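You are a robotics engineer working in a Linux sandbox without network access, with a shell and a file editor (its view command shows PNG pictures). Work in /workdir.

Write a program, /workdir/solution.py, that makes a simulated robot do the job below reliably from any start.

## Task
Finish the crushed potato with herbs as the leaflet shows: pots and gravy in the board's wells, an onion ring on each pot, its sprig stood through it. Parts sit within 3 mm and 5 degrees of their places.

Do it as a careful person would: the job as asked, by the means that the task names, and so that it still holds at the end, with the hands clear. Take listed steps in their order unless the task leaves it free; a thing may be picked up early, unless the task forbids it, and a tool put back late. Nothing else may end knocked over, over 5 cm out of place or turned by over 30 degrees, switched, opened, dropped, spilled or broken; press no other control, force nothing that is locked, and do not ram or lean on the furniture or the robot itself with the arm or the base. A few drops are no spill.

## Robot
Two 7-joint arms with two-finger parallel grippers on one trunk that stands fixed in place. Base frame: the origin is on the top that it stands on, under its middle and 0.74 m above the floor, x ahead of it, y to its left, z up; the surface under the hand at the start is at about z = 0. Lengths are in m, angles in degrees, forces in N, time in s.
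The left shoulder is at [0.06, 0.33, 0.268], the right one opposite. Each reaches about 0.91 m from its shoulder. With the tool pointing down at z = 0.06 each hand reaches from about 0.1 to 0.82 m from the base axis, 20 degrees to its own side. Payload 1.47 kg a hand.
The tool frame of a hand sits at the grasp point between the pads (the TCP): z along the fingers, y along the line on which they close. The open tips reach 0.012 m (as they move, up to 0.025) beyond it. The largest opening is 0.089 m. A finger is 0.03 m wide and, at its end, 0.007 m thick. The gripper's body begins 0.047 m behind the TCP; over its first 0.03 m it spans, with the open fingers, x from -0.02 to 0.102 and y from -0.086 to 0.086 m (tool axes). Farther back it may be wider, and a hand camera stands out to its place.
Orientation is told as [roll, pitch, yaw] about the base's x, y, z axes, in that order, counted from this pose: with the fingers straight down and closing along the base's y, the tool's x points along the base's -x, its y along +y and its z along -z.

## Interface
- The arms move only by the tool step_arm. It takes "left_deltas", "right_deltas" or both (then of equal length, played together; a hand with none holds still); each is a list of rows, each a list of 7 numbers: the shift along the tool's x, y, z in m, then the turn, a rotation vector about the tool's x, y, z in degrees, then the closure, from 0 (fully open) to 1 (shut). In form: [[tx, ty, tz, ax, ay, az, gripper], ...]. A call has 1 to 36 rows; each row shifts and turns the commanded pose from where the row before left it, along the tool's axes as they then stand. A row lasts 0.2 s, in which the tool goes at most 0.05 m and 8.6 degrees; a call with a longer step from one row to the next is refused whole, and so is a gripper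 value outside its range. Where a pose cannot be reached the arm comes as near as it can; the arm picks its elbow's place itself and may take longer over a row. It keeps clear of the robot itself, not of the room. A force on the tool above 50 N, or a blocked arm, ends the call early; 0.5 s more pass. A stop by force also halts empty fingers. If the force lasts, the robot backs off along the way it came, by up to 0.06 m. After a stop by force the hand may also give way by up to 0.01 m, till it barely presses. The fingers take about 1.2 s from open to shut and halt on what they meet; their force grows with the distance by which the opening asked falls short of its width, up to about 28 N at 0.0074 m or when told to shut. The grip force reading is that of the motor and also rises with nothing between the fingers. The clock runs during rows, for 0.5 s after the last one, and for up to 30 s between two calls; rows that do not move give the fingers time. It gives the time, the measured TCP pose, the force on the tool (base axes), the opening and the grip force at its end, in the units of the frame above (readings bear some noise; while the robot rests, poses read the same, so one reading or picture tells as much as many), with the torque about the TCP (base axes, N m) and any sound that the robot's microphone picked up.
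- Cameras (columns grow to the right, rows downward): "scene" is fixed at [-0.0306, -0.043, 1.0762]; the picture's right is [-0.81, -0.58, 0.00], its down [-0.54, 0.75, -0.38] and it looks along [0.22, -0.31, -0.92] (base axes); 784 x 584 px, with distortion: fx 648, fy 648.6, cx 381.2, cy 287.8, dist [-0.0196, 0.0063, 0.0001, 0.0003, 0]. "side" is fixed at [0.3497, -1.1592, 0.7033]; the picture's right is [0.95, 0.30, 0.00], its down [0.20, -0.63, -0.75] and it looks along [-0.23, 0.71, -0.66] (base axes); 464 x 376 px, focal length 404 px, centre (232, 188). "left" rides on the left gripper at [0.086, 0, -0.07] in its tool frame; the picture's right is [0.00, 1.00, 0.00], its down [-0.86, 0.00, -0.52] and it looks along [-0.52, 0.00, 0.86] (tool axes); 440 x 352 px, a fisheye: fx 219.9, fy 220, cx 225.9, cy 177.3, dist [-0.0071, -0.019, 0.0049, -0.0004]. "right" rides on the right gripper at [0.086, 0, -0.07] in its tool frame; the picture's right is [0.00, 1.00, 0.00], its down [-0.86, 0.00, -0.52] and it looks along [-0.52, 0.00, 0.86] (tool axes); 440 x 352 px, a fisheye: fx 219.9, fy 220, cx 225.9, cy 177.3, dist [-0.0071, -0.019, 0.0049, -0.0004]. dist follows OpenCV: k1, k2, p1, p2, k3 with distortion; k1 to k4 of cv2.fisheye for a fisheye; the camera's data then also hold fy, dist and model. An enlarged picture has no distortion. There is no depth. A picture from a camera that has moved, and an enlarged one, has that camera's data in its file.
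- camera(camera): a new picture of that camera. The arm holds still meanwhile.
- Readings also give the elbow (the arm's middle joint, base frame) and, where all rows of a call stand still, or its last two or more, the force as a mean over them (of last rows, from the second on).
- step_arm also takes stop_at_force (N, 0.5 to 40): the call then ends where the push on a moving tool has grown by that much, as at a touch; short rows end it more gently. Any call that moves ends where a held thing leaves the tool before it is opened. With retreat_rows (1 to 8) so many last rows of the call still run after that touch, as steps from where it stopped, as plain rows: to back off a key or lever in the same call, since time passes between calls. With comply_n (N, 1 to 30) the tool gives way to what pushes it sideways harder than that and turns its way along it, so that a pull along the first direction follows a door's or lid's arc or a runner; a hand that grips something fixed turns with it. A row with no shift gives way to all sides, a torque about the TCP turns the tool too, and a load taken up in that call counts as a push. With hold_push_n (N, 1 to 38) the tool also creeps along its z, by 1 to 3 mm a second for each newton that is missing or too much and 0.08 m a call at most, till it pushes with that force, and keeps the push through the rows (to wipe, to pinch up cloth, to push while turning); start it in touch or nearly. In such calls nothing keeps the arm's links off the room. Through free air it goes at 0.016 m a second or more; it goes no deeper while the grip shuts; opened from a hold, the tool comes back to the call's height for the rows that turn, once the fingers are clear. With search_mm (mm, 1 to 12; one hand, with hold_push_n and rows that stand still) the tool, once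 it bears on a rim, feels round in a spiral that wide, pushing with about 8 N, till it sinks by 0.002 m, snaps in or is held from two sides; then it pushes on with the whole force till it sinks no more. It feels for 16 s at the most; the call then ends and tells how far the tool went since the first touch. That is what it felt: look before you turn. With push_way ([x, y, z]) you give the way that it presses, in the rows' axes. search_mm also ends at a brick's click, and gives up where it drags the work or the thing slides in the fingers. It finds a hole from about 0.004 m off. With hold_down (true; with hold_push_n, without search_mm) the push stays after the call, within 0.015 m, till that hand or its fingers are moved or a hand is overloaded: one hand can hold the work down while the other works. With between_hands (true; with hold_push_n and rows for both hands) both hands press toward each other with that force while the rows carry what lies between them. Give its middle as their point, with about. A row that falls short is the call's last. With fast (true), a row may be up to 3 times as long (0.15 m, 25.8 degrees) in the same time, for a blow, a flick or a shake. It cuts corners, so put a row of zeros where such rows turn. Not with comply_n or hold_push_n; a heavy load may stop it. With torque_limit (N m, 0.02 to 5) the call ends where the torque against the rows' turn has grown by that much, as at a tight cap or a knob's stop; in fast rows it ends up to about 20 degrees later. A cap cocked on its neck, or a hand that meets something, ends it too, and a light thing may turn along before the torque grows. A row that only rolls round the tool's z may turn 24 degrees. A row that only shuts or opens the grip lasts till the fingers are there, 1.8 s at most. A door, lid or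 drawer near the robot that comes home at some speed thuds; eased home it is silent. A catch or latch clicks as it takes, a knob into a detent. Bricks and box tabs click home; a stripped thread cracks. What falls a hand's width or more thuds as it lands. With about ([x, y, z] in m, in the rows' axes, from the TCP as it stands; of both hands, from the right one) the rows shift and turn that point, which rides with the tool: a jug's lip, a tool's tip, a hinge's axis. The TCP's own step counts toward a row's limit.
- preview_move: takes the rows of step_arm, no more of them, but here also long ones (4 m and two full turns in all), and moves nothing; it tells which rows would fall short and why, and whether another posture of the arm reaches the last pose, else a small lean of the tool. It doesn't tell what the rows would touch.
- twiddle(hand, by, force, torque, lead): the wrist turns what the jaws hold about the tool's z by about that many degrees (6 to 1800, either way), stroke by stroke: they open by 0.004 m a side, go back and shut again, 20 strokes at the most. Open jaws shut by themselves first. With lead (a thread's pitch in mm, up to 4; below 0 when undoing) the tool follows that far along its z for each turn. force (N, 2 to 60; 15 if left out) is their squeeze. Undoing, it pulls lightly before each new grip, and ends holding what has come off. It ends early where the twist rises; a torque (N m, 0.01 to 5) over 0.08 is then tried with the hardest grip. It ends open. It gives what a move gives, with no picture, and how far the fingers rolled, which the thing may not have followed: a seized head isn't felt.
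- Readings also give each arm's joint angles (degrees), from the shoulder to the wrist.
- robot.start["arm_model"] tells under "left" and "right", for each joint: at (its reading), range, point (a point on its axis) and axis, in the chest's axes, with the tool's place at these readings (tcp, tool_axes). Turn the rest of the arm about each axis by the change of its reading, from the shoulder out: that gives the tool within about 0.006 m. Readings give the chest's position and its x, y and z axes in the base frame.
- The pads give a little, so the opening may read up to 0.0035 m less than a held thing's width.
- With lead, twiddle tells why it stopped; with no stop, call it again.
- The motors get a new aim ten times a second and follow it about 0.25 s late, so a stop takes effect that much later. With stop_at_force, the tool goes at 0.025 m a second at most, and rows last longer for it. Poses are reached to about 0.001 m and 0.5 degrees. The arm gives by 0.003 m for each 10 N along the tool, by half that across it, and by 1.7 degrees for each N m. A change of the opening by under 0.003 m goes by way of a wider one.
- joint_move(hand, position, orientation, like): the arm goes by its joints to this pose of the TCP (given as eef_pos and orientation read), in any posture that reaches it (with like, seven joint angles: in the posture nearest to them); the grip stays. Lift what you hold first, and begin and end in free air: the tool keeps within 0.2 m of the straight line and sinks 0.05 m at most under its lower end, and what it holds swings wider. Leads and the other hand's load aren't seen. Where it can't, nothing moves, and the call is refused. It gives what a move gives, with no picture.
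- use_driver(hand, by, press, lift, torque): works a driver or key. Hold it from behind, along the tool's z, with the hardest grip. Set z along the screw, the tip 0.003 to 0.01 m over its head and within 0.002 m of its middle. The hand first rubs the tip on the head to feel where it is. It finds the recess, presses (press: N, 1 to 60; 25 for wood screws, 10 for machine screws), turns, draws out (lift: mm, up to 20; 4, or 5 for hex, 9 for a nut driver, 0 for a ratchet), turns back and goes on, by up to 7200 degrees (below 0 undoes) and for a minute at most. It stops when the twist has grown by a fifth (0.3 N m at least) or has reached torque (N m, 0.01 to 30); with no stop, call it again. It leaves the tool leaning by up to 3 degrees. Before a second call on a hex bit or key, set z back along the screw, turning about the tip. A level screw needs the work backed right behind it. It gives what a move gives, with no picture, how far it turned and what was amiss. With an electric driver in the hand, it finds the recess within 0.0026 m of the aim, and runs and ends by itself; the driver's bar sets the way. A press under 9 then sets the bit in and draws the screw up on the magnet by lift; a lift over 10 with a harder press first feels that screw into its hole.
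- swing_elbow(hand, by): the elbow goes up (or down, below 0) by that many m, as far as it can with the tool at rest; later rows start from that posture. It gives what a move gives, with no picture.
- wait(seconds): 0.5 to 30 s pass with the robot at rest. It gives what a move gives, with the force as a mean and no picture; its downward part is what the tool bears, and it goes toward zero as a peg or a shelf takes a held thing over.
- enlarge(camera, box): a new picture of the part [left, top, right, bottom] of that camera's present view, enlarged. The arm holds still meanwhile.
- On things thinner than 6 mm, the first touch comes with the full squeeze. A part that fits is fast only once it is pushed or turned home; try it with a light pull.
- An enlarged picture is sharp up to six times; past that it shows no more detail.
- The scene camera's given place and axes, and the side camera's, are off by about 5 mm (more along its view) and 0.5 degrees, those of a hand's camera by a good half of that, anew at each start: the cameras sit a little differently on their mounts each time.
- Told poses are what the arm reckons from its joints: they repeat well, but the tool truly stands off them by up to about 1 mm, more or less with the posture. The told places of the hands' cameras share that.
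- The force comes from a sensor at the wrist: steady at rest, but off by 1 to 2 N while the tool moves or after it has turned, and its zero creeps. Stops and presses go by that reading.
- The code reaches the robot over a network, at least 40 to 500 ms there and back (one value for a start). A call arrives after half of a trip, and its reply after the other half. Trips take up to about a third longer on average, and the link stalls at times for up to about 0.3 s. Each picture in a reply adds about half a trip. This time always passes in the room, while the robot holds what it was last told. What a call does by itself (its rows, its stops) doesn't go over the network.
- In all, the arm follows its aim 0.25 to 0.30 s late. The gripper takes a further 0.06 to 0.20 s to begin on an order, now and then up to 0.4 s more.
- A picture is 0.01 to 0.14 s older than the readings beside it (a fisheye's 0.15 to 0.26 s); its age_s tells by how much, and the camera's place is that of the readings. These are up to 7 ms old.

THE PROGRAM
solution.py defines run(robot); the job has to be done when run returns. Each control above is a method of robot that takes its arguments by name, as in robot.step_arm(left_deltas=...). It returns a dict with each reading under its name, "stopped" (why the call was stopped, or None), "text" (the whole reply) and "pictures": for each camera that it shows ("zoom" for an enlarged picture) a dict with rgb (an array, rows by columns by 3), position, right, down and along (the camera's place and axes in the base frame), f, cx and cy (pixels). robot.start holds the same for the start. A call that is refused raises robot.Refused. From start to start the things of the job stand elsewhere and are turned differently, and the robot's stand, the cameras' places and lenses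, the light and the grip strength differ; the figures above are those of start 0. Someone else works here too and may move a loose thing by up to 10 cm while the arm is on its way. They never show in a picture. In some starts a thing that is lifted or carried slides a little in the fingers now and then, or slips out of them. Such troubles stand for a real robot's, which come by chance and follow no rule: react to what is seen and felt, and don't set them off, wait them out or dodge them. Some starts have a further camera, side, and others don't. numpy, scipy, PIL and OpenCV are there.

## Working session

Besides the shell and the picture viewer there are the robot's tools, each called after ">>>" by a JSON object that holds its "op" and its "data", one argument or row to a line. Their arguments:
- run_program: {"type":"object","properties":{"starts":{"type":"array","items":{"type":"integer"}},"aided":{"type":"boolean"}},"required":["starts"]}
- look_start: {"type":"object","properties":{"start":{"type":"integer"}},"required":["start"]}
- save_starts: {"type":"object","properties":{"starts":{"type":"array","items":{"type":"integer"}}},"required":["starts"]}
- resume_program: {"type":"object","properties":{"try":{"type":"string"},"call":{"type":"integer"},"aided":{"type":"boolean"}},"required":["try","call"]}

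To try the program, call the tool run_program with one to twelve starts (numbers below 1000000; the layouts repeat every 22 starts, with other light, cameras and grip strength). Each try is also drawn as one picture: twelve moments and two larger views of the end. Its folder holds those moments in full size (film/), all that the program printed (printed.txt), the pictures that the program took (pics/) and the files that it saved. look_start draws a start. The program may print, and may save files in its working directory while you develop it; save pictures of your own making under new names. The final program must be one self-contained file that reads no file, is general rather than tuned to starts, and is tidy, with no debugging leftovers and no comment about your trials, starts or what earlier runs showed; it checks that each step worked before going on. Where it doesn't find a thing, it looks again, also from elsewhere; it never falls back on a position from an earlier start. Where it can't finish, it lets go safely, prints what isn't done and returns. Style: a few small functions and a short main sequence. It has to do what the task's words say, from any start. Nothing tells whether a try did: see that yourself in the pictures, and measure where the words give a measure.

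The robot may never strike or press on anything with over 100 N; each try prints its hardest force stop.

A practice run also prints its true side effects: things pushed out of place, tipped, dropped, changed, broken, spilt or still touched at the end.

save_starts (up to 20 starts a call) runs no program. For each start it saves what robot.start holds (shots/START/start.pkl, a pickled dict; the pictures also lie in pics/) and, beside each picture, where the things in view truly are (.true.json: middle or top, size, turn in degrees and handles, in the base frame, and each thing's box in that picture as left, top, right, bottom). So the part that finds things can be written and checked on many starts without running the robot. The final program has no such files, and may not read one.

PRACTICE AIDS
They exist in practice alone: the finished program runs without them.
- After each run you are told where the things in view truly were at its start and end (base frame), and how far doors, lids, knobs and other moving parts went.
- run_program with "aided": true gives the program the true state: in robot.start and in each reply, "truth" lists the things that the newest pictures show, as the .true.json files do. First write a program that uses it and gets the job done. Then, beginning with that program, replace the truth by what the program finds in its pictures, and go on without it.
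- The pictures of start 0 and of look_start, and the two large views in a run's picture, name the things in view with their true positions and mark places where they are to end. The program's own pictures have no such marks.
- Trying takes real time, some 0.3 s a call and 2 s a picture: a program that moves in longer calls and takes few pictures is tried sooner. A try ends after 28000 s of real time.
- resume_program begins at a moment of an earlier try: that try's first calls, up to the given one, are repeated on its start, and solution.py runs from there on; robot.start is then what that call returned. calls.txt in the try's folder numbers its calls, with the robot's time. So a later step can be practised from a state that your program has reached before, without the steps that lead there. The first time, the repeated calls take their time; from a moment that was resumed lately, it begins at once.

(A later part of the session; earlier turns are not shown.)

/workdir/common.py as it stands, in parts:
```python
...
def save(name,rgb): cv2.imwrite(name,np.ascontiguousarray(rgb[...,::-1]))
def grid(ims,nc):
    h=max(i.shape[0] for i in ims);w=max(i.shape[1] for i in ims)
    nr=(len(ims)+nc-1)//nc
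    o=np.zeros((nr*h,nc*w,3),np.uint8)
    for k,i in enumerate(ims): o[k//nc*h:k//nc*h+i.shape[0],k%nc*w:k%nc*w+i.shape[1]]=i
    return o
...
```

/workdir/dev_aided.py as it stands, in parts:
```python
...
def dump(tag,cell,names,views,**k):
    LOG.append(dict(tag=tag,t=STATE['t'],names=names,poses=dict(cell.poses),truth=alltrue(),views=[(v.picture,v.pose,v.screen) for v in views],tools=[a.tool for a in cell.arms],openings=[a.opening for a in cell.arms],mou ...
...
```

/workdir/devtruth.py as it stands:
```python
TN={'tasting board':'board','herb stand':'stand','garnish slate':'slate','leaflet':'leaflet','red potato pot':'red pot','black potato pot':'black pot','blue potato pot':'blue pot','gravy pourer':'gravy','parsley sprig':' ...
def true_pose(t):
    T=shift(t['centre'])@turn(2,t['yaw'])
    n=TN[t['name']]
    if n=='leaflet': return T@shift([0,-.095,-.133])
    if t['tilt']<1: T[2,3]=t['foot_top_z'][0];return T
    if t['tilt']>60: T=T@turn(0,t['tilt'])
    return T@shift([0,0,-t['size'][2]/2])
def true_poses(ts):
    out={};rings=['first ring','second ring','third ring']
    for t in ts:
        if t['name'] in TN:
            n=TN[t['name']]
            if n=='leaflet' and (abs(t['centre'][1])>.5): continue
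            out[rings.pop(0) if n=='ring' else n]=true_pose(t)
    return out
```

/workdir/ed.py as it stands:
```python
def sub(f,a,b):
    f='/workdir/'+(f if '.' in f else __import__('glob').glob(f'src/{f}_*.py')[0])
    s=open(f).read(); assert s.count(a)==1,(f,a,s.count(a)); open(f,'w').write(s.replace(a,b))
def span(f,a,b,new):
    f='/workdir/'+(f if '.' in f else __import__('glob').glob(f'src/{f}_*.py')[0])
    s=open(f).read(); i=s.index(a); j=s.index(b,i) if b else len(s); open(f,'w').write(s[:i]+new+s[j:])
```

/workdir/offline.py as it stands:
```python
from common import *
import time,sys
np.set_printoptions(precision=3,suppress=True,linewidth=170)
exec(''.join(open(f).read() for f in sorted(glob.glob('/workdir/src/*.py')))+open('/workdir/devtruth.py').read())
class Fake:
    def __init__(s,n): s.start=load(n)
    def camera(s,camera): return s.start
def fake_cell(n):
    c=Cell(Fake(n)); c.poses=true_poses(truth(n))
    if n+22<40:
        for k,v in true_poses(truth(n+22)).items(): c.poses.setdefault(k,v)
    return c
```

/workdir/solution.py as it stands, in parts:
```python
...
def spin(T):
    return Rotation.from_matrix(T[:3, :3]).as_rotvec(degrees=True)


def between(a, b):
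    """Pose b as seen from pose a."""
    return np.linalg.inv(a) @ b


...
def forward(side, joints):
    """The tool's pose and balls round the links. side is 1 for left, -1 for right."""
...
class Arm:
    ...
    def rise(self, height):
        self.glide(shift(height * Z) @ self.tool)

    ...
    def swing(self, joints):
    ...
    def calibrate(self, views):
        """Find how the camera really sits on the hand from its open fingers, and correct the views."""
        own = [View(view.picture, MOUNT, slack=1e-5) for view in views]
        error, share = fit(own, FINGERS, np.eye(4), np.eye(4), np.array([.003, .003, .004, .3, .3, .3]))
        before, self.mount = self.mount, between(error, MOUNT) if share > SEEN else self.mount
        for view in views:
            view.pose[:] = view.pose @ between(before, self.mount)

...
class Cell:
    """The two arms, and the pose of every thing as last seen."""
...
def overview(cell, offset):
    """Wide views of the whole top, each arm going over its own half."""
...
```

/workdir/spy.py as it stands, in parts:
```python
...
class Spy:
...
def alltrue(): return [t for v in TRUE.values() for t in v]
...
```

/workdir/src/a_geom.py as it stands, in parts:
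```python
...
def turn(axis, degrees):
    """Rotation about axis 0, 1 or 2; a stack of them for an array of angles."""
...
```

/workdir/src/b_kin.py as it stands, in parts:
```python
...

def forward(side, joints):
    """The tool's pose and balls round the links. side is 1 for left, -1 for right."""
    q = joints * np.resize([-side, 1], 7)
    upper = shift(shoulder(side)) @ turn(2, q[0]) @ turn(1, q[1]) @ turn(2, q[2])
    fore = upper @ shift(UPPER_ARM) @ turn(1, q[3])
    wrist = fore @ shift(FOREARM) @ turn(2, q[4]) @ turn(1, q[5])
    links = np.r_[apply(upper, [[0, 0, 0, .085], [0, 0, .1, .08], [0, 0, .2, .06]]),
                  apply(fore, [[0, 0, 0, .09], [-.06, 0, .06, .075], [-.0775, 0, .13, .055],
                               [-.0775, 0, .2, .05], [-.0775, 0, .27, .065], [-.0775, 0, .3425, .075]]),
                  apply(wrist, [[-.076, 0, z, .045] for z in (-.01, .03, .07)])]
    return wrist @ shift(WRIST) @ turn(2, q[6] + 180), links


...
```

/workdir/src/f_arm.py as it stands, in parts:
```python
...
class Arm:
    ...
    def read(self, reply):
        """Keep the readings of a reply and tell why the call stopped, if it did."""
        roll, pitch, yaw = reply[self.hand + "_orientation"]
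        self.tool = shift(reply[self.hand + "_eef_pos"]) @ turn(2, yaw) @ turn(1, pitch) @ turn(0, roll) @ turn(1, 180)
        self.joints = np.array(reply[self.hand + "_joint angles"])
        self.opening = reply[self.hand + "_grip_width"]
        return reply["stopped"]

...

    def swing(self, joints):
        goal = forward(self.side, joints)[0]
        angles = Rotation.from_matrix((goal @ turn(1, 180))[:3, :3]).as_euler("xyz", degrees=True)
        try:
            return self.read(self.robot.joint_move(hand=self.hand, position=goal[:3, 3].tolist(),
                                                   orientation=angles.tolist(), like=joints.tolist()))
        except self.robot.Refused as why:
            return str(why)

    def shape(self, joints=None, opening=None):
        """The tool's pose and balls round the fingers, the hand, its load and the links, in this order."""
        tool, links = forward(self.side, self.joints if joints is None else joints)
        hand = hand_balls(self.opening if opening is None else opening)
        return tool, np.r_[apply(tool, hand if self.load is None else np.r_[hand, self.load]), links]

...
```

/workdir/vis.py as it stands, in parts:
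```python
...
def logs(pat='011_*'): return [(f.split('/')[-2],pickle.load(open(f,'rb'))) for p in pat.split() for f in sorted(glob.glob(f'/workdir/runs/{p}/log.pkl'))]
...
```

>>> {"op": "run_program", "data": {
  "starts": [17,3,11,2,7,9,0],
  "aided": true
}}

```text
start 17: the program ran to its end; ended at 838 s after 455 calls; force stops 0; side effects: none; picture: runs/023_start17/film.png
truly, at the start (base frame, m): tasting board middle [0.215, 0.038, 0.015], turned -88.0 degrees; red potato pot middle [0.42, 0.361, 0.023], turned 16.0 degrees; onion ring middle [0.408, -0.336, 0.006], turned 130.0 degrees; parsley sprig middle [0.274, -0.479, 0.017], turned 13.0 degrees; black potato pot middle [0.359, 0.018, 0.023], turned 68.0 degrees; onion ring middle [0.207, -0.458, 0.006], turned -76.0 degrees; purple basil sprig middle [0.208, -0.216, 0.022], turned -140.0 degrees; blue potato pot middle [0.362, 0.208, 0.023], turned -152.0 degrees; onion ring middle [0.069, -0.195, 0.006], turned -12.0 degrees; rosemary sprig middle [0.307, -0.215, 0.058], turned -94.0 degrees; gravy pourer middle [0.17, 0.311, 0.03], turned 113.0 degrees; herb stand middle [0.302, -0.272, 0.014], turned -94.0 degrees; leaflet middle [0.533, -0.027, 0.133], turned -94.0 degrees; garnish slate middle [0.204, -0.281, 0.003], turned -86.0 degrees
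truly, at the end (base frame, m): tasting board middle [0.215, 0.038, 0.015], turned -88.0 degrees; red potato pot middle [0.42, 0.361, 0.023], turned 16.0 degrees; onion ring middle [0.408, -0.336, 0.006], turned 130.0 degrees; parsley sprig middle [0.274, -0.479, 0.017], turned 13.0 degrees; black potato pot middle [0.355, 0.017, 0.023], turned 68.0 degrees; onion ring middle [0.207, -0.458, 0.006], turned -76.0 degrees; purple basil sprig middle [0.363, 0.211, 0.063], turned -179.0 degrees; blue potato pot middle [0.363, 0.209, 0.023], turned -153.0 degrees; onion ring middle [0.069, -0.195, 0.006], turned -12.0 degrees; rosemary sprig middle [0.354, 0.019, 0.072], turned -25.0 degrees; gravy pourer middle [0.17, 0.311, 0.03], turned 113.0 degrees; leaflet middle [0.533, -0.027, 0.133], turned -94.0 degrees; herb stand middle [0.302, -0.272, 0.014], turned -94.0 degrees; garnish slate middle [0.204, -0.281, 0.003], turned -86.0 degrees

start 3: the program ran to its end; ended at 801 s after 445 calls; force stops 0; side effects: none; picture: runs/023_start3/film.png
truly, at the start (base frame, m): tasting board middle [0.257, 0.05, 0.015], turned -88.0 degrees; red potato pot middle [0.21, 0.385, 0.023], turned 19.0 degrees; onion ring middle [0.168, -0.311, 0.011], turned -63.0 degrees; parsley sprig middle [0.461, -0.103, 0.017], turned -176.0 degrees; black potato pot middle [0.403, 0.166, 0.023], turned -97.0 degrees; onion ring middle [0.389, -0.033, 0.006], turned 86.0 degrees; purple basil sprig middle [0.116, -0.183, 0.016], turned -149.0 degrees; blue potato pot middle [0.408, 0.041, 0.023], turned 63.0 degrees; onion ring middle [0.451, -0.404, 0.006], turned 166.0 degrees; rosemary sprig middle [0.358, -0.193, 0.058], turned -90.0 degrees; gravy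 pourer middle [0.302, 0.368, 0.03], turned -47.0 degrees; leaflet middle [0.577, 0.17, 0.133], turned -88.0 degrees; herb stand middle [0.357, -0.25, 0.014], turned -90.0 degrees; garnish slate middle [0.225, -0.258, 0.003], turned -105.0 degrees
truly, at the end (base frame, m): tasting board middle [0.257, 0.05, 0.015], turned -88.0 degrees; red potato pot middle [0.21, 0.385, 0.023], turned 19.0 degrees; onion ring middle [0.168, -0.311, 0.011], turned -63.0 degrees; parsley sprig middle [0.461, -0.103, 0.017], turned -176.0 degrees; black potato pot middle [0.403, 0.162, 0.023], turned -98.0 degrees; onion ring middle [0.389, -0.033, 0.006], turned 86.0 degrees; purple basil sprig middle [0.4, 0.163, 0.063], turned -48.0 degrees; blue potato pot middle [0.406, 0.042, 0.023], turned 63.0 degrees; onion ring middle [0.451, -0.404, 0.006], turned 166.0 degrees; rosemary sprig middle [0.407, 0.044, 0.072], turned -26.0 degrees; gravy pourer middle [0.302, 0.368, 0.03], turned -47.0 degrees; leaflet middle [0.577, 0.17, 0.133], turned -88.0 degrees; herb stand middle [0.356, -0.25, 0.014], turned -90.0 degrees

start 11: the program ran to its end; ended at 804 s after 459 calls; force stops 0; side effects: none; picture: runs/023_start11/film.png
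truly, at the start (base frame, m): tasting board middle [0.282, 0.17, 0.015], turned -90.0 degrees; red potato pot middle [0.295, 0.421, 0.023], turned -40.0 degrees; onion ring middle [0.395, -0.331, 0.006], turned 61.0 degrees; parsley sprig middle [0.407, 0.031, 0.017], turned 151.0 degrees; black potato pot middle [0.165, 0.286, 0.023], turned -1.0 degrees; onion ring middle [0.108, -0.113, 0.006], turned -170.0 degrees; purple basil sprig middle [0.504, -0.132, 0.016], turned 24.0 degrees; blue potato pot middle [0.111, 0.204, 0.023], turned 57.0 degrees; onion ring middle [0.245, -0.185, 0.012], turned 91.0 degrees; rosemary sprig middle [0.36, -0.12, 0.058], turned -98.0 degrees; gravy pourer middle [0.401, 0.3, 0.03], turned 99.0 degrees; leaflet middle [0.591, 0.227, 0.133], turned -80.0 degrees; herb stand middle [0.352, -0.176, 0.014], turned -97.0 degrees
truly, at the end (base frame, m): tasting board middle [0.282, 0.17, 0.015], turned -90.0 degrees; red potato pot middle [0.295, 0.421, 0.023], turned -40.0 degrees; onion ring middle [0.395, -0.331, 0.006], turned 61.0 degrees; parsley sprig middle [0.407, 0.031, 0.017], turned 151.0 degrees; black potato pot middle [0.163, 0.285, 0.023], turned -1.0 degrees; purple basil sprig middle [0.16, 0.286, 0.063], turned -73.0 degrees; blue potato pot middle [0.107, 0.207, 0.023], turned 56.0 degrees; onion ring middle [0.245, -0.185, 0.012], turned 91.0 degrees; rosemary sprig middle [0.105, 0.209, 0.072], turned -114.0 degrees; gravy pourer middle [0.401, 0.3, 0.03], turned 99.0 degrees; garnish slate middle [0.238, -0.161, 0.003], turned -101.0 degrees; leaflet middle [0.591, 0.227, 0.133], turned -80.0 degrees; herb stand middle [0.352, -0.177, 0.014], turned -97.0 degrees

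start 2: the program ran to its end; ended at 697 s after 449 calls; force stops 0; side effects: none; picture: runs/023_start2/film.png
truly, at the start (base frame, m): tasting board middle [0.262, 0.008, 0.015], turned -91.0 degrees; red potato pot middle [0.423, 0.064, 0.023], turned 79.0 degrees; onion ring middle [0.11, -0.22, 0.006], turned -119.0 degrees; parsley sprig middle [0.169, -0.405, 0.017], turned -13.0 degrees; black potato pot middle [0.336, 0.252, 0.023], turned -64.0 degrees; onion ring middle [0.298, -0.544, 0.006], turned 86.0 degrees; purple basil sprig middle [0.399, -0.156, 0.016], turned 134.0 degrees; blue potato pot middle [0.213, 0.301, 0.023], turned -70.0 degrees; onion ring middle [0.273, -0.352, 0.012], turned 81.0 degrees; rosemary sprig middle [0.385, -0.309, 0.058], turned -90.0 degrees; gravy pourer middle [0.148, 0.084, 0.03], turned -14.0 degrees; leaflet middle [0.583, -0.028, 0.133], turned -94.0 degrees; herb stand middle [0.385, -0.366, 0.014], turned -90.0 degrees; garnish slate middle [0.267, -0.361, 0.003], turned -94.0 degrees
truly, at the end (base frame, m): tasting board middle [0.262, 0.008, 0.015], turned -91.0 degrees; red potato pot middle [0.419, 0.058, 0.023], turned 79.0 degrees; onion ring middle [0.11, -0.22, 0.006], turned -119.0 degrees; parsley sprig middle [0.169, -0.405, 0.017], turned -13.0 degrees; black potato pot middle [0.334, 0.249, 0.023], turned -64.0 degrees; onion ring middle [0.298, -0.544, 0.006], turned 86.0 degrees; purple basil sprig middle [0.338, 0.248, 0.063], turned -106.0 degrees; blue potato pot middle [0.213, 0.301, 0.023], turned -70.0 degrees; onion ring middle [0.273, -0.352, 0.012], turned 81.0 degrees; rosemary sprig middle [0.42, 0.057, 0.072], turned -20.0 degrees; gravy pourer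 middle [0.148, 0.084, 0.03], turned -14.0 degrees; leaflet middle [0.583, -0.028, 0.133], turned -94.0 degrees

start 7: the program ran to its end; ended at 814 s after 482 calls; force stops 0; side effects: none; picture: runs/023_start7/film.png
truly, at the start (base frame, m): tasting board middle [0.282, 0.17, 0.015], turned -90.0 degrees; red potato pot middle [0.195, 0.596, 0.023], turned -69.0 degrees; onion ring middle [0.171, 0.106, 0.006], turned -96.0 degrees; parsley sprig middle [0.381, -0.303, 0.017], turned -124.0 degrees; black potato pot middle [0.44, 0.363, 0.023], turned -153.0 degrees; onion ring middle [0.132, 0.016, 0.006], turned 177.0 degrees; purple basil sprig middle [0.415, -0.055, 0.016], turned -131.0 degrees; blue potato pot middle [0.153, 0.197, 0.023], turned -74.0 degrees; onion ring middle [0.135, -0.238, 0.011], turned -38.0 degrees; rosemary sprig middle [0.346, -0.084, 0.058], turned -87.0 degrees; gravy pourer middle [0.243, 0.484, 0.03], turned 98.0 degrees; leaflet middle [0.599, 0.134, 0.133], turned -92.0 degrees; herb stand middle [0.348, -0.141, 0.014], turned -87.0 degrees
truly, at the end (base frame, m): tasting board middle [0.282, 0.17, 0.015], turned -90.0 degrees; red potato pot middle [0.195, 0.596, 0.023], turned -69.0 degrees; onion ring middle [0.171, 0.106, 0.006], turned -96.0 degrees; parsley sprig middle [0.44, 0.362, 0.061], turned 132.0 degrees; black potato pot middle [0.438, 0.362, 0.023], turned -153.0 degrees; onion ring middle [0.132, 0.016, 0.006], turned 177.0 degrees; purple basil sprig middle [0.415, -0.055, 0.016], turned -131.0 degrees; blue potato pot middle [0.151, 0.199, 0.023], turned -73.0 degrees; onion ring middle [0.135, -0.238, 0.011], turned -38.0 degrees; rosemary sprig middle [0.15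, 0.201, 0.072], turned 24.0 degrees; gravy pourer middle [0.243, 0.484, 0.03], turned 98.0 degrees; leaflet middle [0.599, 0.134, 0.133], turned -92.0 degrees; herb stand middle [0.348, -0.142, 0.014], turned -88.0 degrees; garnish slate middle [0.21, -0.173, 0.003], turned -118.0 degrees

start 9: the program ran to its end; ended at 438 s after 271 calls; force stops 0; side effects: none; picture: runs/023_start9/film.png
truly, at the start (base frame, m): tasting board middle [0.31, 0.105, 0.015], turned -94.0 degrees; red potato pot middle [0.156, 0.409, 0.023], turned -151.0 degrees; onion ring middle [0.075, -0.167, 0.006], turned -153.0 degrees; parsley sprig middle [0.12, 0.1, 0.017], turned 159.0 degrees; black potato pot middle [0.254, 0.393, 0.023], turned -26.0 degrees; onion ring middle [0.173, -0.029, 0.006], turned -36.0 degrees; purple basil sprig middle [0.307, -0.172, 0.016], turned 16.0 degrees; blue potato pot middle [0.352, 0.425, 0.023], turned -128.0 degrees; onion ring middle [0.451, -0.028, 0.006], turned 164.0 degrees; rosemary sprig middle [0.382, -0.188, 0.058], turned -93.0 degrees; gravy pourer middle [0.229, 0.544, 0.03], turned -48.0 degrees; leaflet middle [0.603, 0.04, 0.133], turned -85.0 degrees; herb stand middle [0.378, -0.245, 0.014], turned -93.0 degrees; post sleeve middle [0.402, 0.898, 0.101], turned -90.0 degrees; garnish slate middle [0.252, -0.197, 0.003], turned -90.0 degrees; steel cross middle [0.274, 1.025, 0.009], turned -82.0 degrees
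truly, at the end (base frame, m): tasting board middle [0.31, 0.105, 0.015], turned -94.0 degrees; red potato pot middle [0.156, 0.409, 0.023], turned -151.0 degrees; onion ring middle [0.075, -0.167, 0.006], turned -153.0 degrees; parsley sprig middle [0.12, 0.1, 0.017], turned 159.0 degrees; black potato pot middle [0.253, 0.392, 0.023], turned -25.0 degrees; onion ring middle [0.173, -0.029, 0.006], turned -36.0 degrees; purple basil sprig middle [0.403, -0.079, 0.027], turned -161.0 degrees; blue potato pot middle [0.352, 0.425, 0.023], turned -128.0 degrees; onion ring middle [0.45, -0.027, 0.006], turned 164.0 degrees; rosemary sprig middle [0.253, 0.39, 0.072], turned -176.0 degrees; gravy pourer middle [0.229, 0.544, 0.03], turned -48.0 degrees; sea salt box middle [0.127, -0.685, 0.009], turned -84.0 degrees; gravy stock box middle [0.227, -0.675, 0.009], turned -84.0 degrees; leaflet middle [0.603, 0.04, 0.133], turned -85.0 degrees; herb rub tin middle [0.327, -0.68, 0.009], turned -90.0 degrees

start 0: the program ran to its end; ended at 741 s after 459 calls; force stops 0; side effects: none; picture: runs/023_start0/film.png
truly, at the start (base frame, m): tasting board middle [0.232, -0.28, 0.015], turned -90.0 degrees; red potato pot middle [0.503, 0.053, 0.023], turned -98.0 degrees; onion ring middle [0.135, -0.681, 0.012], turned -45.0 degrees; parsley sprig middle [0.362, -0.359, 0.017], turned 123.0 degrees; black potato pot middle [0.369, -0.035, 0.023], turned -87.0 degrees; onion ring middle [0.3, -0.757, 0.006], turned -36.0 degrees; purple basil sprig middle [0.418, -0.584, 0.016], turned -137.0 degrees; blue potato pot middle [0.256, -0.029, 0.023], turned -78.0 degrees; onion ring middle [0.366, -0.445, 0.006], turned -33.0 degrees;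 rosemary sprig middle [0.293, -0.531, 0.058], turned -96.0 degrees; gravy pourer middle [0.12, -0.063, 0.03], turned 67.0 degrees; garnish slate middle [0.096, -0.615, 0.003], turned -66.0 degrees; leaflet middle [0.561, -0.276, 0.133], turned -86.0 degrees; herb stand middle [0.286, -0.588, 0.014], turned -96.0 degrees
truly, at the end (base frame, m): tasting board middle [0.232, -0.28, 0.015], turned -90.0 degrees; red potato pot middle [0.503, 0.053, 0.023], turned -98.0 degrees; onion ring middle [0.135, -0.681, 0.012], turned -45.0 degrees; parsley sprig middle [0.362, -0.359, 0.017], turned 123.0 degrees; black potato pot middle [0.365, -0.038, 0.023], turned -88.0 degrees; onion ring middle [0.3, -0.757, 0.006], turned -36.0 degrees; purple basil sprig middle [0.368, -0.039, 0.063], turned -24.0 degrees; blue potato pot middle [0.254, -0.035, 0.023], turned -80.0 degrees; onion ring middle [0.366, -0.445, 0.006], turned -33.0 degrees; rosemary sprig middle [0.256, -0.037, 0.072], turned 111.0 degrees; gravy pourer middle [0.12, -0.063, 0.03], turned 67.0 degrees; leaflet middle [0.561, -0.276, 0.133], turned -86.0 degrees
```

```bash
cd /workdir && cat runs/023_*/printed.txt | sed 's/  *$//' | cut -c1-200 | sort -k3,5 -s
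```

```text
ros h -1.0 th 2 x 3 0.00 1 E -0.1 0.2 1.9 F 2.9 tilt 1 -> 7 dir 70
ros h -1.0 th 2 y 3 0.88 1 E 0.8 -0.1 2.2 F 2.7 tilt 2 -> 3 dir -12
bas h -1.0 th 2 x 3 0.80 1 E 0.2 0.0 1.7 F 2.4 tilt 2 -> 3 dir 12
ros h -1.0 th 2 y 3 0.99 1 E 0.6 0.1 2.3 F 3.7 tilt 2 -> 2 dir -15
bas h -1.0 th 2 x 3 0.81 1 E -0.6 -0.2 1.9 F 3.2 tilt 2 -> 2 dir 15
ros h -1.0 th 2 x 3 0.94 1 E -0.5 0.1 2.4 F 2.6 tilt 2 -> 2 dir -8
ros h -1.0 th 2 y 3 0.85 1 E -0.1 0.1 2.3 F 2.5 tilt 2 -> 2 dir -12
bas h -1.0 th 2 x 3 0.70 1 E 0.4 0.2 2.3 F 2.9 tilt 2 -> 2 dir -10
ros h -1.0 th 2 y 3 0.88 1 E -0.1 0.0 1.9 F 2.6 tilt 2 -> 3 dir -4
ros h -1.0 th 2 y 1 0.93 1 E 0.1 -0.1 2.3 F 2.5 tilt 2 -> 2 dir -4
bas h -1.0 th 2 x 3 0.81 1 E 1.9 -0.0 1.8 F 2.8 tilt 2 -> 2 dir 19
ros h -1.0 th 2 y 3 0.87 1 E -0.1 -0.0 2.3 F 2.3 tilt 2 -> 3 dir 16
ros h -1.0 th 2 y 3 0.84 1 E -0.2 -0.2 2.2 F 2.7 tilt 2 -> 3 dir 0
bas h -1.0 th 2 x 3 0.77 1 E -0.5 -0.3 1.9 F 2.9 tilt 3 -> 3 dir -8
ros h -1.0 th 2 y 3 0.93 1 E -0.3 -0.0 2.3 F 3.1 tilt 2 -> 3 dir 44
par h -1.0 th 2 y 3 0.60 1 E 0.7 0.1 2.3 F -0.2 tilt 3 -> 3 dir -31
par h -1.0 th 2 x 3 0.62 1 E 0.4 0.1 2.0 F 2.5 tilt 2 -> 2 dir -12
ros h -1.0 th 2 y 3 0.97 1 E 0.5 -0.1 2.2 F 2.3 tilt 3 -> 3 dir -19
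ros h -1.0 th 2 y 3 0.96 1 E 0.5 0.2 2.3 F 3.3 tilt 2 -> 2 dir -4
ros h -1.0 th 3 y 3 0.96 1 E 0.2 0.1 2.9 F 3.3 tilt 3 -> 3 dir 15
bas h -1.0 th 3 x 3 0.84 1 E 0.4 -0.1 3.1 F 2.6 tilt 3 -> 3 dir 12
ros h -1.0 th 3 x 3 1.00 1 E -0.3 -0.2 3.2 F 3.8 tilt 3 -> 3 dir -23
bas h -1.0 th 3 y 3 0.87 1 E -0.1 0.0 3.1 F 3.0 tilt 3 -> 3 dir 1
bas h -1.0 th 3 x 3 0.75 1 E -0.1 0.1 2.9 F 2.7 tilt 4 -> 4 dir -2
ros h -1.0 th 3 y 3 0.87 1 E 0.2 0.3 3.2 F 2.6 tilt 3 -> 3 dir -23
bas h -1.0 th 3 x 3 0.66 1 E 0.6 -0.0 3.1 F 0.5 tilt 5 -> 7 dir 3
ros h -1.0 th 3 y 1 0.90 1 E 0.4 -0.1 2.9 F 2.4 tilt 3 -> 4 dir -16
bas h -1.0 th 3 y 3 0.82 1 E -0.2 0.2 3.0 F 2.2 tilt 3 -> 3 dir -7
ros h -1.0 th 3 x 3 0.87 1 E -0.4 0.1 3.2 F 2.4 tilt 4 -> 7 dir -3
bas h -1.0 th 3 y 3 0.78 1 E 0.3 0.1 3.2 F 2.8 tilt 4 -> 4 dir 3
ros h -1.0 th 3 x 3 0.89 1 E 0.3 0.2 2.9 F 2.2 tilt 3 -> 4 dir -1
par h -1.0 th 3 y 3 0.65 1 E 1.0 0.1 3.1 F 2.5 tilt 4 -> 7 dir 51
ros h -1.0 th 3 y 3 0.93 1 E 0.4 -0.0 3.2 F 3.1 tilt 4 -> 4 dir -19
ros h 0.0 th 2 x 1 0.84 1 E 1.0 0.1 2.0 F 0.0 tilt 3 -> 3 dir 7
bas h 0.0 th 2 y 3 0.94 1 E 0.9 0.6 1.7 F -0.3 tilt 2 -> 7 dir -15
ros h 0.0 th 2 x 3 1.00 1 E 0.3 0.1 2.2 F 1.0 tilt 2 -> 2 dir 3
bas h 0.0 th 2 x 3 0.76 1 E 0.9 0.4 1.9 F -0.3 tilt 1 -> 1 dir 16
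ros h 0.0 th 2 x 1 0.98 1 E -0.4 0.1 2.2 F 0.5 tilt 2 -> 2 dir 11
bas h 0.0 th 2 x 3 0.95 1 E 1.0 0.2 2.0 F -0.4 tilt 2 -> 7 dir 59
ros h 0.0 th 2 y 1 0.90 1 E 0.4 -0.1 2.1 F 0.0 tilt 2 -> 7 dir 109
bas h 0.0 th 2 y 3 0.90 1 E 0.6 0.2 2.0 F 1.2 tilt 2 -> 2 dir -7
ros h 0.0 th 2 x 3 0.89 1 E -0.1 0.4 2.3 F -0.3 tilt 3 -> 5 dir -18
bas h 0.0 th 2 y 3 0.77 1 E 0.5 0.1 2.2 F 1.0 tilt 3 -> 3 dir 22
ros h 0.0 th 2 x 3 0.85 1 E 0.5 0.9 2.1 F -0.1 tilt 3 -> 3 dir -1
ros h 0.0 th 2 x 3 0.93 1 E 0.6 -0.1 2.1 F 0.4 tilt 2 -> 2 dir -19
par h 0.0 th 2 y 3 0.60 1 E 0.6 0.3 1.9 F 0.0 tilt 2 -> 7 dir 52
ros h 0.0 th 2 x 3 0.86 1 E 1.0 0.2 1.9 F 0.3 tilt 2 -> 4 dir -37
ros h 0.0 th 3 y 3 0.80 0 E 0.6 0.4 3.1 F 0.3 tilt 3 -> 7 dir -27
bas h 0.0 th 3 y 1 0.96 1 E 0.7 -0.2 3.0 F -0.2 tilt 3 -> 3 dir -22
ros h 0.0 th 3 y 3 1.00 1 E 1.2 0.2 2.9 F 0.0 tilt 3 -> 3 dir 3
ros h 0.0 th 3 x 3 1.00 1 E 0.7 0.4 3.0 F -0.5 tilt 2 -> 3 dir 3
bas h 0.0 th 3 y 3 0.70 1 E 0.7 0.3 2.8 F -0.4 tilt 3 -> 3 dir 16
ros h 0.0 th 3 x 3 0.93 1 E 0.2 -0.0 2.6 F 0.6 tilt 3 -> 3 dir -4
bas h 0.0 th 3 x 3 0.66 1 E 0.7 1.1 3.1 F 0.0 tilt 3 -> 5 dir -1
ros h 0.0 th 3 x 3 0.81 1 E 1.1 0.1 2.7 F -0.3 tilt 3 -> 7 dir 27
bas h 0.0 th 3 y 3 0.74 1 E -0.2 -0.1 3.0 F 0.2 tilt 3 -> 3 dir -8
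ros h 0.0 th 3 x 3 0.90 1 E 0.1 0.4 3.2 F 0.1 tilt 3 -> 7 dir -11
bas h 0.0 th 3 x 3 0.81 1 E -0.1 0.0 3.0 F 1.8 tilt 3 -> 3 dir -27
ros h 0.0 th 3 y 3 0.84 1 E 0.5 1.0 2.9 F -0.1 tilt 3 -> 4 dir 11
par h 0.0 th 3 y 3 0.67 1 E 1.6 0.1 2.8 F 0.6 tilt 3 -> 3 dir 6
ros h 0.0 th 3 y 3 0.97 1 E 0.4 0.0 2.9 F 0.1 tilt 3 -> 3 dir -19
ros h 1.0 th 2 y 3 0.91 1 E 2.0 1.0 1.6 F -0.4 tilt 1 -> 3 dir 7
bas h 1.0 th 2 y 3 0.95 1 E -0.1 0.7 2.1 F -0.5 tilt 2 -> 4 dir -3
ros h 1.0 th 2 x 3 1.00 1 E 0.5 1.8 2.1 F 0.1 tilt 2 -> 7 dir 11
bas h 1.0 th 2 x 3 0.78 1 E 0.6 0.7 1.7 F -0.2 tilt 1 -> 3 dir 16
ros h 1.0 th 2 x 3 0.90 1 E 0.2 1.8 1.9 F -0.1 tilt 2 -> 7 dir -16
bas h 1.0 th 2 y 3 0.66 1 E 0.1 1.1 2.2 F 0.1 tilt 2 -> 4 dir -1
ros h 1.0 th 2 x 3 0.83 1 E -0.1 0.9 2.4 F 0.4 tilt 2 -> 5 dir -49
bas h 1.0 th 2 x 3 0.80 1 E 0.7 1.2 2.0 F 0.0 tilt 1 -> 6 dir -38
ros h 1.0 th 2 y 3 0.77 1 E 1.2 0.7 2.0 F -0.2 tilt 2 -> 3 dir -3
bas h 1.0 th 2 y 3 0.73 1 E 1.0 0.7 2.0 F -0.1 tilt 2 -> 3 dir -26
ros h 1.0 th 2 y 3 0.96 1 E 1.1 0.9 1.7 F -0.1 tilt 2 -> 2 dir 3
par h 1.0 th 2 x 3 0.61 1 E 0.3 1.0 1.8 F -0.1 tilt 2 -> 6 dir -46
ros h 1.0 th 2 x 3 0.80 1 E 1.5 0.9 1.8 F -0.2 tilt 1 -> 7 dir -57
ros h 1.0 th 3 x 3 0.91 1 E 0.2 0.4 3.3 F -0.1 tilt 4 -> 3 dir -9
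bas h 1.0 th 3 y 3 0.76 1 E 0.2 0.1 2.8 F -0.3 tilt 3 -> 3 dir 0
bas h 1.0 th 3 y 3 0.70 1 E 0.0 1.7 2.7 F -0.2 tilt 3 -> 5 dir 24
ros h 1.0 th 3 y 3 1.00 1 E 0.1 0.8 3.5 F -0.1 tilt 3 -> 4 dir -8
bas h 1.0 th 3 y 3 0.82 1 E 0.1 1.4 3.3 F 0.1 tilt 3 -> 3 dir -29
ros h 1.0 th 3 y 3 0.95 1 E 1.1 1.3 3.2 F -0.3 tilt 3 -> 4 dir -19
bas h 1.0 th 3 y 3 0.83 1 E 0.2 0.6 2.9 F 0.1 tilt 3 -> 4 dir 14
bas h 1.0 th 3 y 3 0.66 1 E 1.1 1.2 2.7 F 0.0 tilt 3 -> 4 dir 17
ros h 1.0 th 3 x 3 0.94 1 E 0.0 1.2 3.3 F -0.2 tilt 3 -> 5 dir 12
bas h 1.0 th 3 y 3 0.91 1 E -0.0 1.3 3.2 F 0.3 tilt 3 -> 4 dir -11
bas h 1.0 th 3 x 3 0.79 1 E 0.8 0.9 2.9 F -0.1 tilt 4 -> 7 dir 5
ros h 1.0 th 3 y 3 0.91 1 E 1.5 1.5 3.1 F 0.2 tilt 3 -> 7 dir 1
bas h 1.0 th 3 y 3 0.75 1 E 0.4 0.9 2.7 F 0.5 tilt 3 -> 7 dir 56
bas h 1.0 th 3 y 3 0.77 1 E 1.4 1.8 2.6 F 0.1 tilt 3 -> 4 dir 19
ros h 1.0 th 3 y 3 0.95 1 E 0.8 1.2 3.1 F -0.2 tilt 3 -> 3 dir -16
par h 1.0 th 3 x 3 0.64 1 E 0.1 0.7 3.0 F 0.1 tilt 3 -> 7 dir 22
ros h 1.0 th 3 x 3 0.78 1 E 2.2 0.9 2.7 F -0.1 tilt 3 -> 7 dir 26
REFUSED joint_move it found no way there; nothing moved {'hand': 'right', 'position': array([ 0.202, -0.203,  0.253]), 'orientation': array([ -0., -40., 100.]), 'like': array([-20.339, -67.716,   5.28
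REFUSED joint_move it found no way there; nothing moved {'hand': 'left', 'position': array([0.191, 0.186, 0.254]), 'orientation': array([  -0.,  -40., -100.]), 'like': array([-14.854, -72.379,   4.886
REFUSED joint_move it found no way there; nothing moved {'hand': 'left', 'position': array([0.435, 0.042, 0.381]), 'orientation': array([-47.704,  48.733,  79.975]), 'like': array([ -0.051, -23.296,  
setback basil it found no way there; nothing moved
  SOUND 435.7 thud
```

```bash
cd /workdir && grep -n -B1 -A1 REFUSED runs/023_*/printed.txt | cut -c1-330; grep -n -i -B3 -A2 refus runs/023_*/calls.txt | cut -c1-260; tail -n 12 runs/023_start9/calls.txt | cut -c1-260
```

```text
runs/023_start0/printed.txt-8-bas h 1.0 th 3 y 3 0.76 1 E 0.2 0.1 2.8 F -0.3 tilt 3 -> 3 dir 0
runs/023_start0/printed.txt:9:REFUSED joint_move it found no way there; nothing moved {'hand': 'right', 'position': array([ 0.202, -0.203,  0.253]), 'orientation': array([ -0., -40., 100.]), 'like': array([-20.339, -67.716,   5.28 , 164.373,  40.137, 102.649,  63.   ])}
runs/023_start0/printed.txt-10-bas h 0.0 th 3 y 1 0.96 1 E 0.7 -0.2 3.0 F -0.2 tilt 3 -> 3 dir -22
--
runs/023_start17/printed.txt-5-ros h 1.0 th 2 x 3 0.90 1 E 0.2 1.8 1.9 F -0.1 tilt 2 -> 7 dir -16
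runs/023_start17/printed.txt:6:REFUSED joint_move it found no way there; nothing moved {'hand': 'left', 'position': array([0.191, 0.186, 0.254]), 'orientation': array([  -0.,  -40., -100.]), 'like': array([-14.854, -72.379,   4.886, 166.225,  41.643, 101.868,  69.   ])}
runs/023_start17/printed.txt-7-ros h 0.0 th 2 x 1 0.98 1 E -0.4 0.1 2.2 F 0.5 tilt 2 -> 2 dir 11
--
runs/023_start9/printed.txt-7-ros h -1.0 th 2 y 3 0.96 1 E 0.5 0.2 2.3 F 3.3 tilt 2 -> 2 dir -4
runs/023_start9/printed.txt:8:REFUSED joint_move it found no way there; nothing moved {'hand': 'left', 'position': array([0.435, 0.042, 0.381]), 'orientation': array([-47.704,  48.733,  79.975]), 'like': array([ -0.051, -23.296,  13.122, 137.406, -95.174, -31.306,  52.55 ])}
runs/023_start9/printed.txt-9-setback basil it found no way there; nothing moved
259 415.7 s step_arm
260 420.3 s step_arm
261 421.9 s step_arm
262 423.2 s step_arm
263 427.8 s joint_move
264 428.9 s joint_move
265 430.0 s joint_move
266 431.0 s joint_move
267 433.0 s joint_move
268 434.2 s joint_move
269 435.7 s step_arm
270 437.9 s step_arm
```

```bash
cd /workdir && cat > exp4.py <<'E'
def run(robot):
    cell=Cell(robot);arm=cell.arms[0];arm.closure=1.
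    print(arm.joints,arm.tool[:3,3],cell.arms[1].joints,cell.arms[1].tool[:3,3])
    a=arm.joints;b=np.array([ -0.051, -23.296,  13.122, 137.406, -95.174, -31.306,  52.55 ])
    st=between(arm.tool,forward(1,b)[0])
    print(robot.preview_move(left_deltas=[[*st[:3,3].tolist(),*spin(st).tolist(),1]])['text'])
    for s in (1,.25,.5,.75,1,1.25,1.5):
        print(s,arm.swing(a+s*(b-a)),arm.joints,(a+s*(b-a)).round())
E
cat src/*.py devtruth.py spy.py exp4.py > solution.py && OMP_NUM_THREADS=1 python -c "import solution; print('ok')"
```

```text
ok
```

>>> {"op": "resume_program", "data": {
  "try": "023_start9",
  "call": 268
}}

```text
start 9: the program ran to its end; ended at 441 s after 10 calls; force stops 0; side effects: tp basil is still touched; picture: runs/024_start9/film.png
truly, at the start (base frame, m): tasting board middle [0.31, 0.105, 0.015], turned -94.0 degrees; red potato pot middle [0.156, 0.409, 0.023], turned -151.0 degrees; onion ring middle [0.075, -0.167, 0.006], turned -153.0 degrees; parsley sprig middle [0.12, 0.1, 0.017], turned 159.0 degrees; black potato pot middle [0.254, 0.393, 0.023], turned -26.0 degrees; onion ring middle [0.173, -0.029, 0.006], turned -36.0 degrees; purple basil sprig middle [0.307, -0.172, 0.016], turned 16.0 degrees; blue potato pot middle [0.352, 0.425, 0.023], turned -128.0 degrees; onion ring middle [0.451, -0.028, 0.006], turned 164.0 degrees; rosemary sprig middle [0.382, -0.188, 0.058], turned -93.0 degrees; gravy pourer middle [0.229, 0.544, 0.03], turned -48.0 degrees; leaflet middle [0.603, 0.04, 0.133], turned -85.0 degrees; herb stand middle [0.378, -0.245, 0.014], turned -93.0 degrees; post sleeve middle [0.402, 0.898, 0.101], turned -90.0 degrees; garnish slate middle [0.252, -0.197, 0.003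], turned -90.0 degrees; steel cross middle [0.274, 1.025, 0.009], turned -82.0 degrees
truly, at the end (base frame, m): tasting board middle [0.31, 0.105, 0.015], turned -94.0 degrees; red potato pot middle [0.156, 0.409, 0.023], turned -151.0 degrees; onion ring middle [0.075, -0.167, 0.006], turned -153.0 degrees; parsley sprig middle [0.12, 0.1, 0.017], turned 159.0 degrees; black potato pot middle [0.253, 0.392, 0.023], turned -25.0 degrees; onion ring middle [0.173, -0.029, 0.006], turned -36.0 degrees; purple basil sprig middle [0.338, 0.086, 0.274], turned 19.0 degrees; blue potato pot middle [0.352, 0.425, 0.023], turned -128.0 degrees; onion ring middle [0.451, -0.028, 0.006], turned 164.0 degrees; rosemary sprig middle [0.253, 0.39, 0.072], turned -176.0 degrees; gravy pourer middle [0.229, 0.544, 0.03], turned -48.0 degrees; sea salt box middle [0.127, -0.685, 0.009], turned -84.0 degrees; leaflet middle [0.603, 0.04, 0.133], turned -85.0 degrees; gravy stock box middle [0.227, -0.675, 0.009], turned -84.0 degrees; garnish slate middle [0.258, -0.198, 0.003], turned -87.0 degrees; herb rub tin middle [0.327, -0.68, 0.009], turned -90.0 degrees
[ 27.2   1.4   4.4 111.9 -65.2   9.3  32.6] [ 0.5936 -0.0351  0.4076] [-86.3 -10.   -3.3 110.   -0.5  79.9   0.6] [ 0.0609 -0.758   0.3354]
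every row is in reach
1 it found no way there; nothing moved [ 27.2   1.4   4.4 111.9 -65.2   9.3  32.6] [ -0. -23.  13. 137. -95. -31.  53.]
0.25 None [ 24.9  -4.7   2.3 118.3 -72.7  -0.6  37.3] [ 20.  -5.   7. 118. -73.  -1.  38.]
0.5 None [ 11.5 -11.2  11.  125.7 -76.  -11.3  38.7] [ 14. -11.   9. 125. -80. -11.  43.]
0.75 None [  7.9 -17.1  10.1 131.7 -85.7 -20.9  45.3] [  7. -17.  11. 131. -88. -21.  48.]
1 None [  0.8 -23.   12.4 137.2 -95.5 -31.1  52.7] [ -0. -23.  13. 137. -95. -31.  53.]
1.25 None [  -6.2  -29.5   14.8  144.1 -102.3  -41.1   57.2] [  -7.  -29.   15.  144. -103.  -41.   58.]
1.5 None [ -12.7  -35.3   16.9  149.9 -110.6  -51.    62.9] [ -14.  -36.   17.  150. -110.  -52.   63.]
```

```bash
cd /workdir && python - <<'E'
from ed import *
span('f','    def swing(self, joints):','    def shape(','''    def swing(self, joints):
        """Go to a posture by the joints, in halves where it is refused as a whole; tell what stopped it."""
        goal = forward(self.side, joints)[0]
        angles = Rotation.from_matrix((goal @ turn(1, 180))[:3, :3]).as_euler("xyz", degrees=True)
        try:
            return self.read(self.robot.joint_move(hand=self.hand, position=goal[:3, 3].tolist(),
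                                                   orientation=angles.tolist(), like=joints.tolist()))
        except self.robot.Refused as why:
            if abs(joints - self.joints).max() < 15 or not halvings:
                return str(why)
        return self.swing((self.joints + joints) / 2, halvings - 1) or self.swing(joints, halvings - 1)

'''.replace('joints):','joints, halvings=2):',1).replace('abs(joints - self.joints).max() < 15 or ',''))
E
cat > t.py <<'E'
exec(open('vis.py').read())
n,L=logs('011_start10')[0]
save('o.png',grid([v[0]['rgb'] for v in L[0]['views']],4))
E
OMP_NUM_THREADS=1 python t.py
```

```text
(no output)
```

View /workdir/o.png

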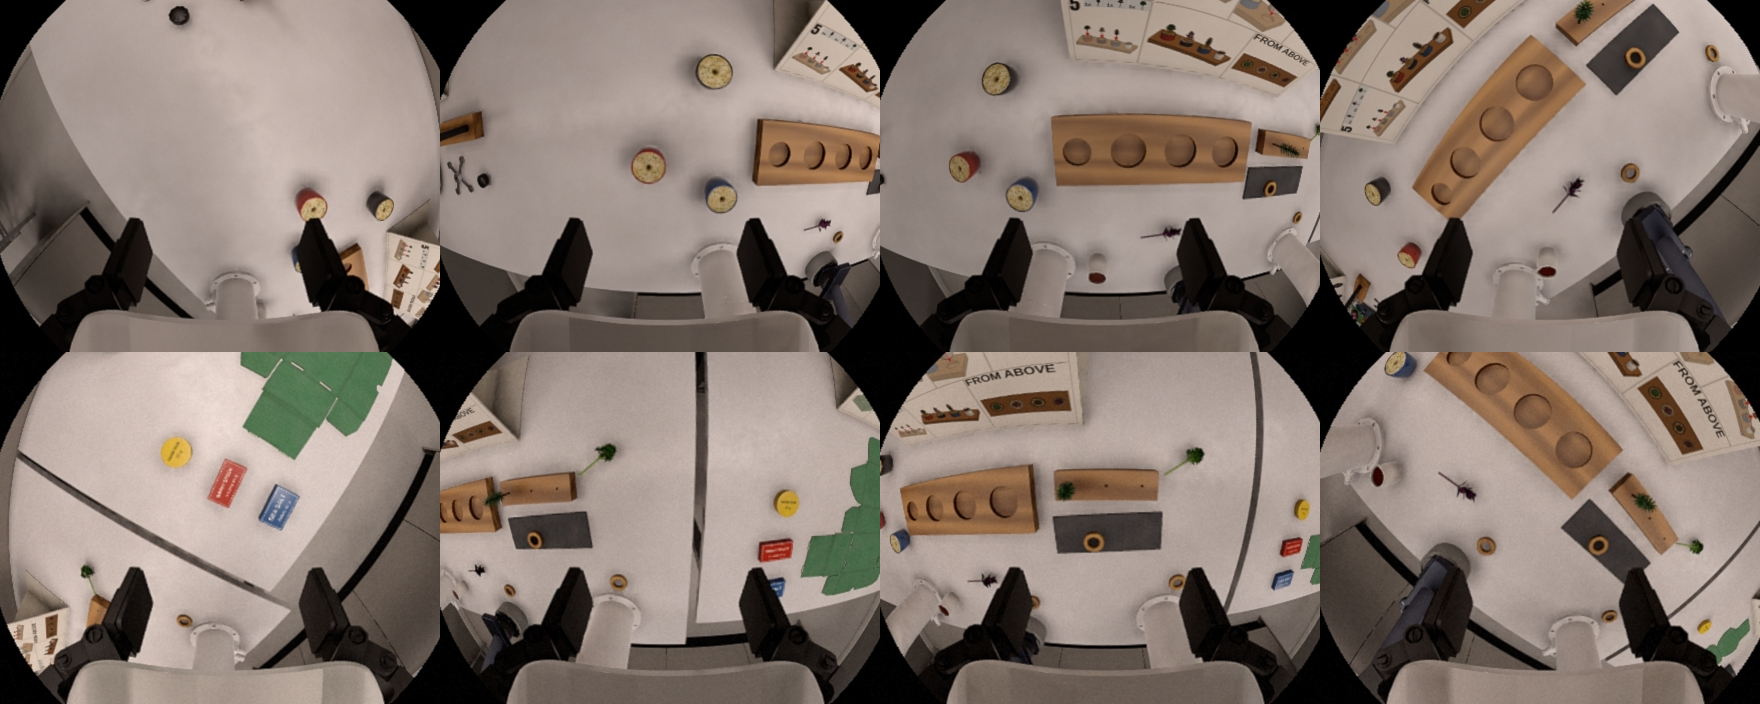

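```bash
cd /workdir && cat > exp4.py <<'E'
def run(robot):
    cell=Cell(Spy(robot))
    for arm in cell.arms: arm.rise(max(0,.35-arm.tool[2,3]))
    views=overview(cell,0)
    for arm in cell.arms: arm.calibrate([v for a,v in views if a is arm])
    pickle.dump(dict(truth=alltrue(),poses={},views=[(v.picture,v.pose.copy(),v.screen,v.slip,v.slack) for a,v in views]),open('survey.pkl','wb'))
E
cat src/*.py devtruth.py spy.py exp4.py > solution.py && OMP_NUM_THREADS=1 python -c "import solution; print('ok')"
python - <<'E'
exec(open('offline.py').read())
for n in range(22):
    c=fake_cell(n);print(n,*[a.tool[:3,3].round(2) for a in c.arms],end=' | ')
E
```

```text
ok
0 [ 0.39 -0.04  0.33] [ 0.07 -0.73  0.3 ] | 1 [ 0.46 -0.    0.32] [ 0.35 -0.53  0.26] | 2 [0.39 0.06 0.29] [ 0.4  -0.23  0.3 ] | 3 [0.38 0.1  0.29] [ 0.33 -0.21  0.36] | 4 [0.36 0.43 0.31] [0.51 0.03 0.25] | 5 [ 0.46 -0.06  0.25] [ 0.07 -0.73  0.32] | 6 [ 0.39 -0.05  0.32] [ 0.07 -0.73  0.33] | 7 [0.37 0.53 0.36] [0.46 0.03 0.33] | 8 [ 0.46 -0.02  0.32] [ 0.07 -0.73  0.33] | 9 [0.12 0.73 0.3 ] [ 0.46 -0.    0.26] | 10 [0.41 0.41 0.33] [ 0.51 -0.03  0.27] | 11 [0.38 0.26 0.33] [ 0.67 -0.33  0.22] | 12 [ 0.46 -0.    0.33] [ 0.07 -0.73  0.28] | 13 [0.46 0.06 0.28] [ 0.48 -0.39  0.3 ] | 14 [ 0.39 -0.07  0.33] [ 0.07 -0.73  0.31] | 15 [0.38 0.08 0.32] [ 0.41 -0.22  0.33] | 16 [ 0.39 -0.06  0.3 ] [ 0.35 -0.43  0.33] | 17 [0.38 0.09 0.32] [ 0.41 -0.34  0.28] | 18 [0.37 0.13 0.33] [ 0.36 -0.16  0.34] | 19 [0.37 0.12 0.35] [ 0.42 -0.2   0.25] | 20 [ 0.39 -0.07  0.3 ] [ 0.07 -0.73  0.33] | 21 [0.37 0.52 0.32] [0.39 0.04 0.31] | 
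```

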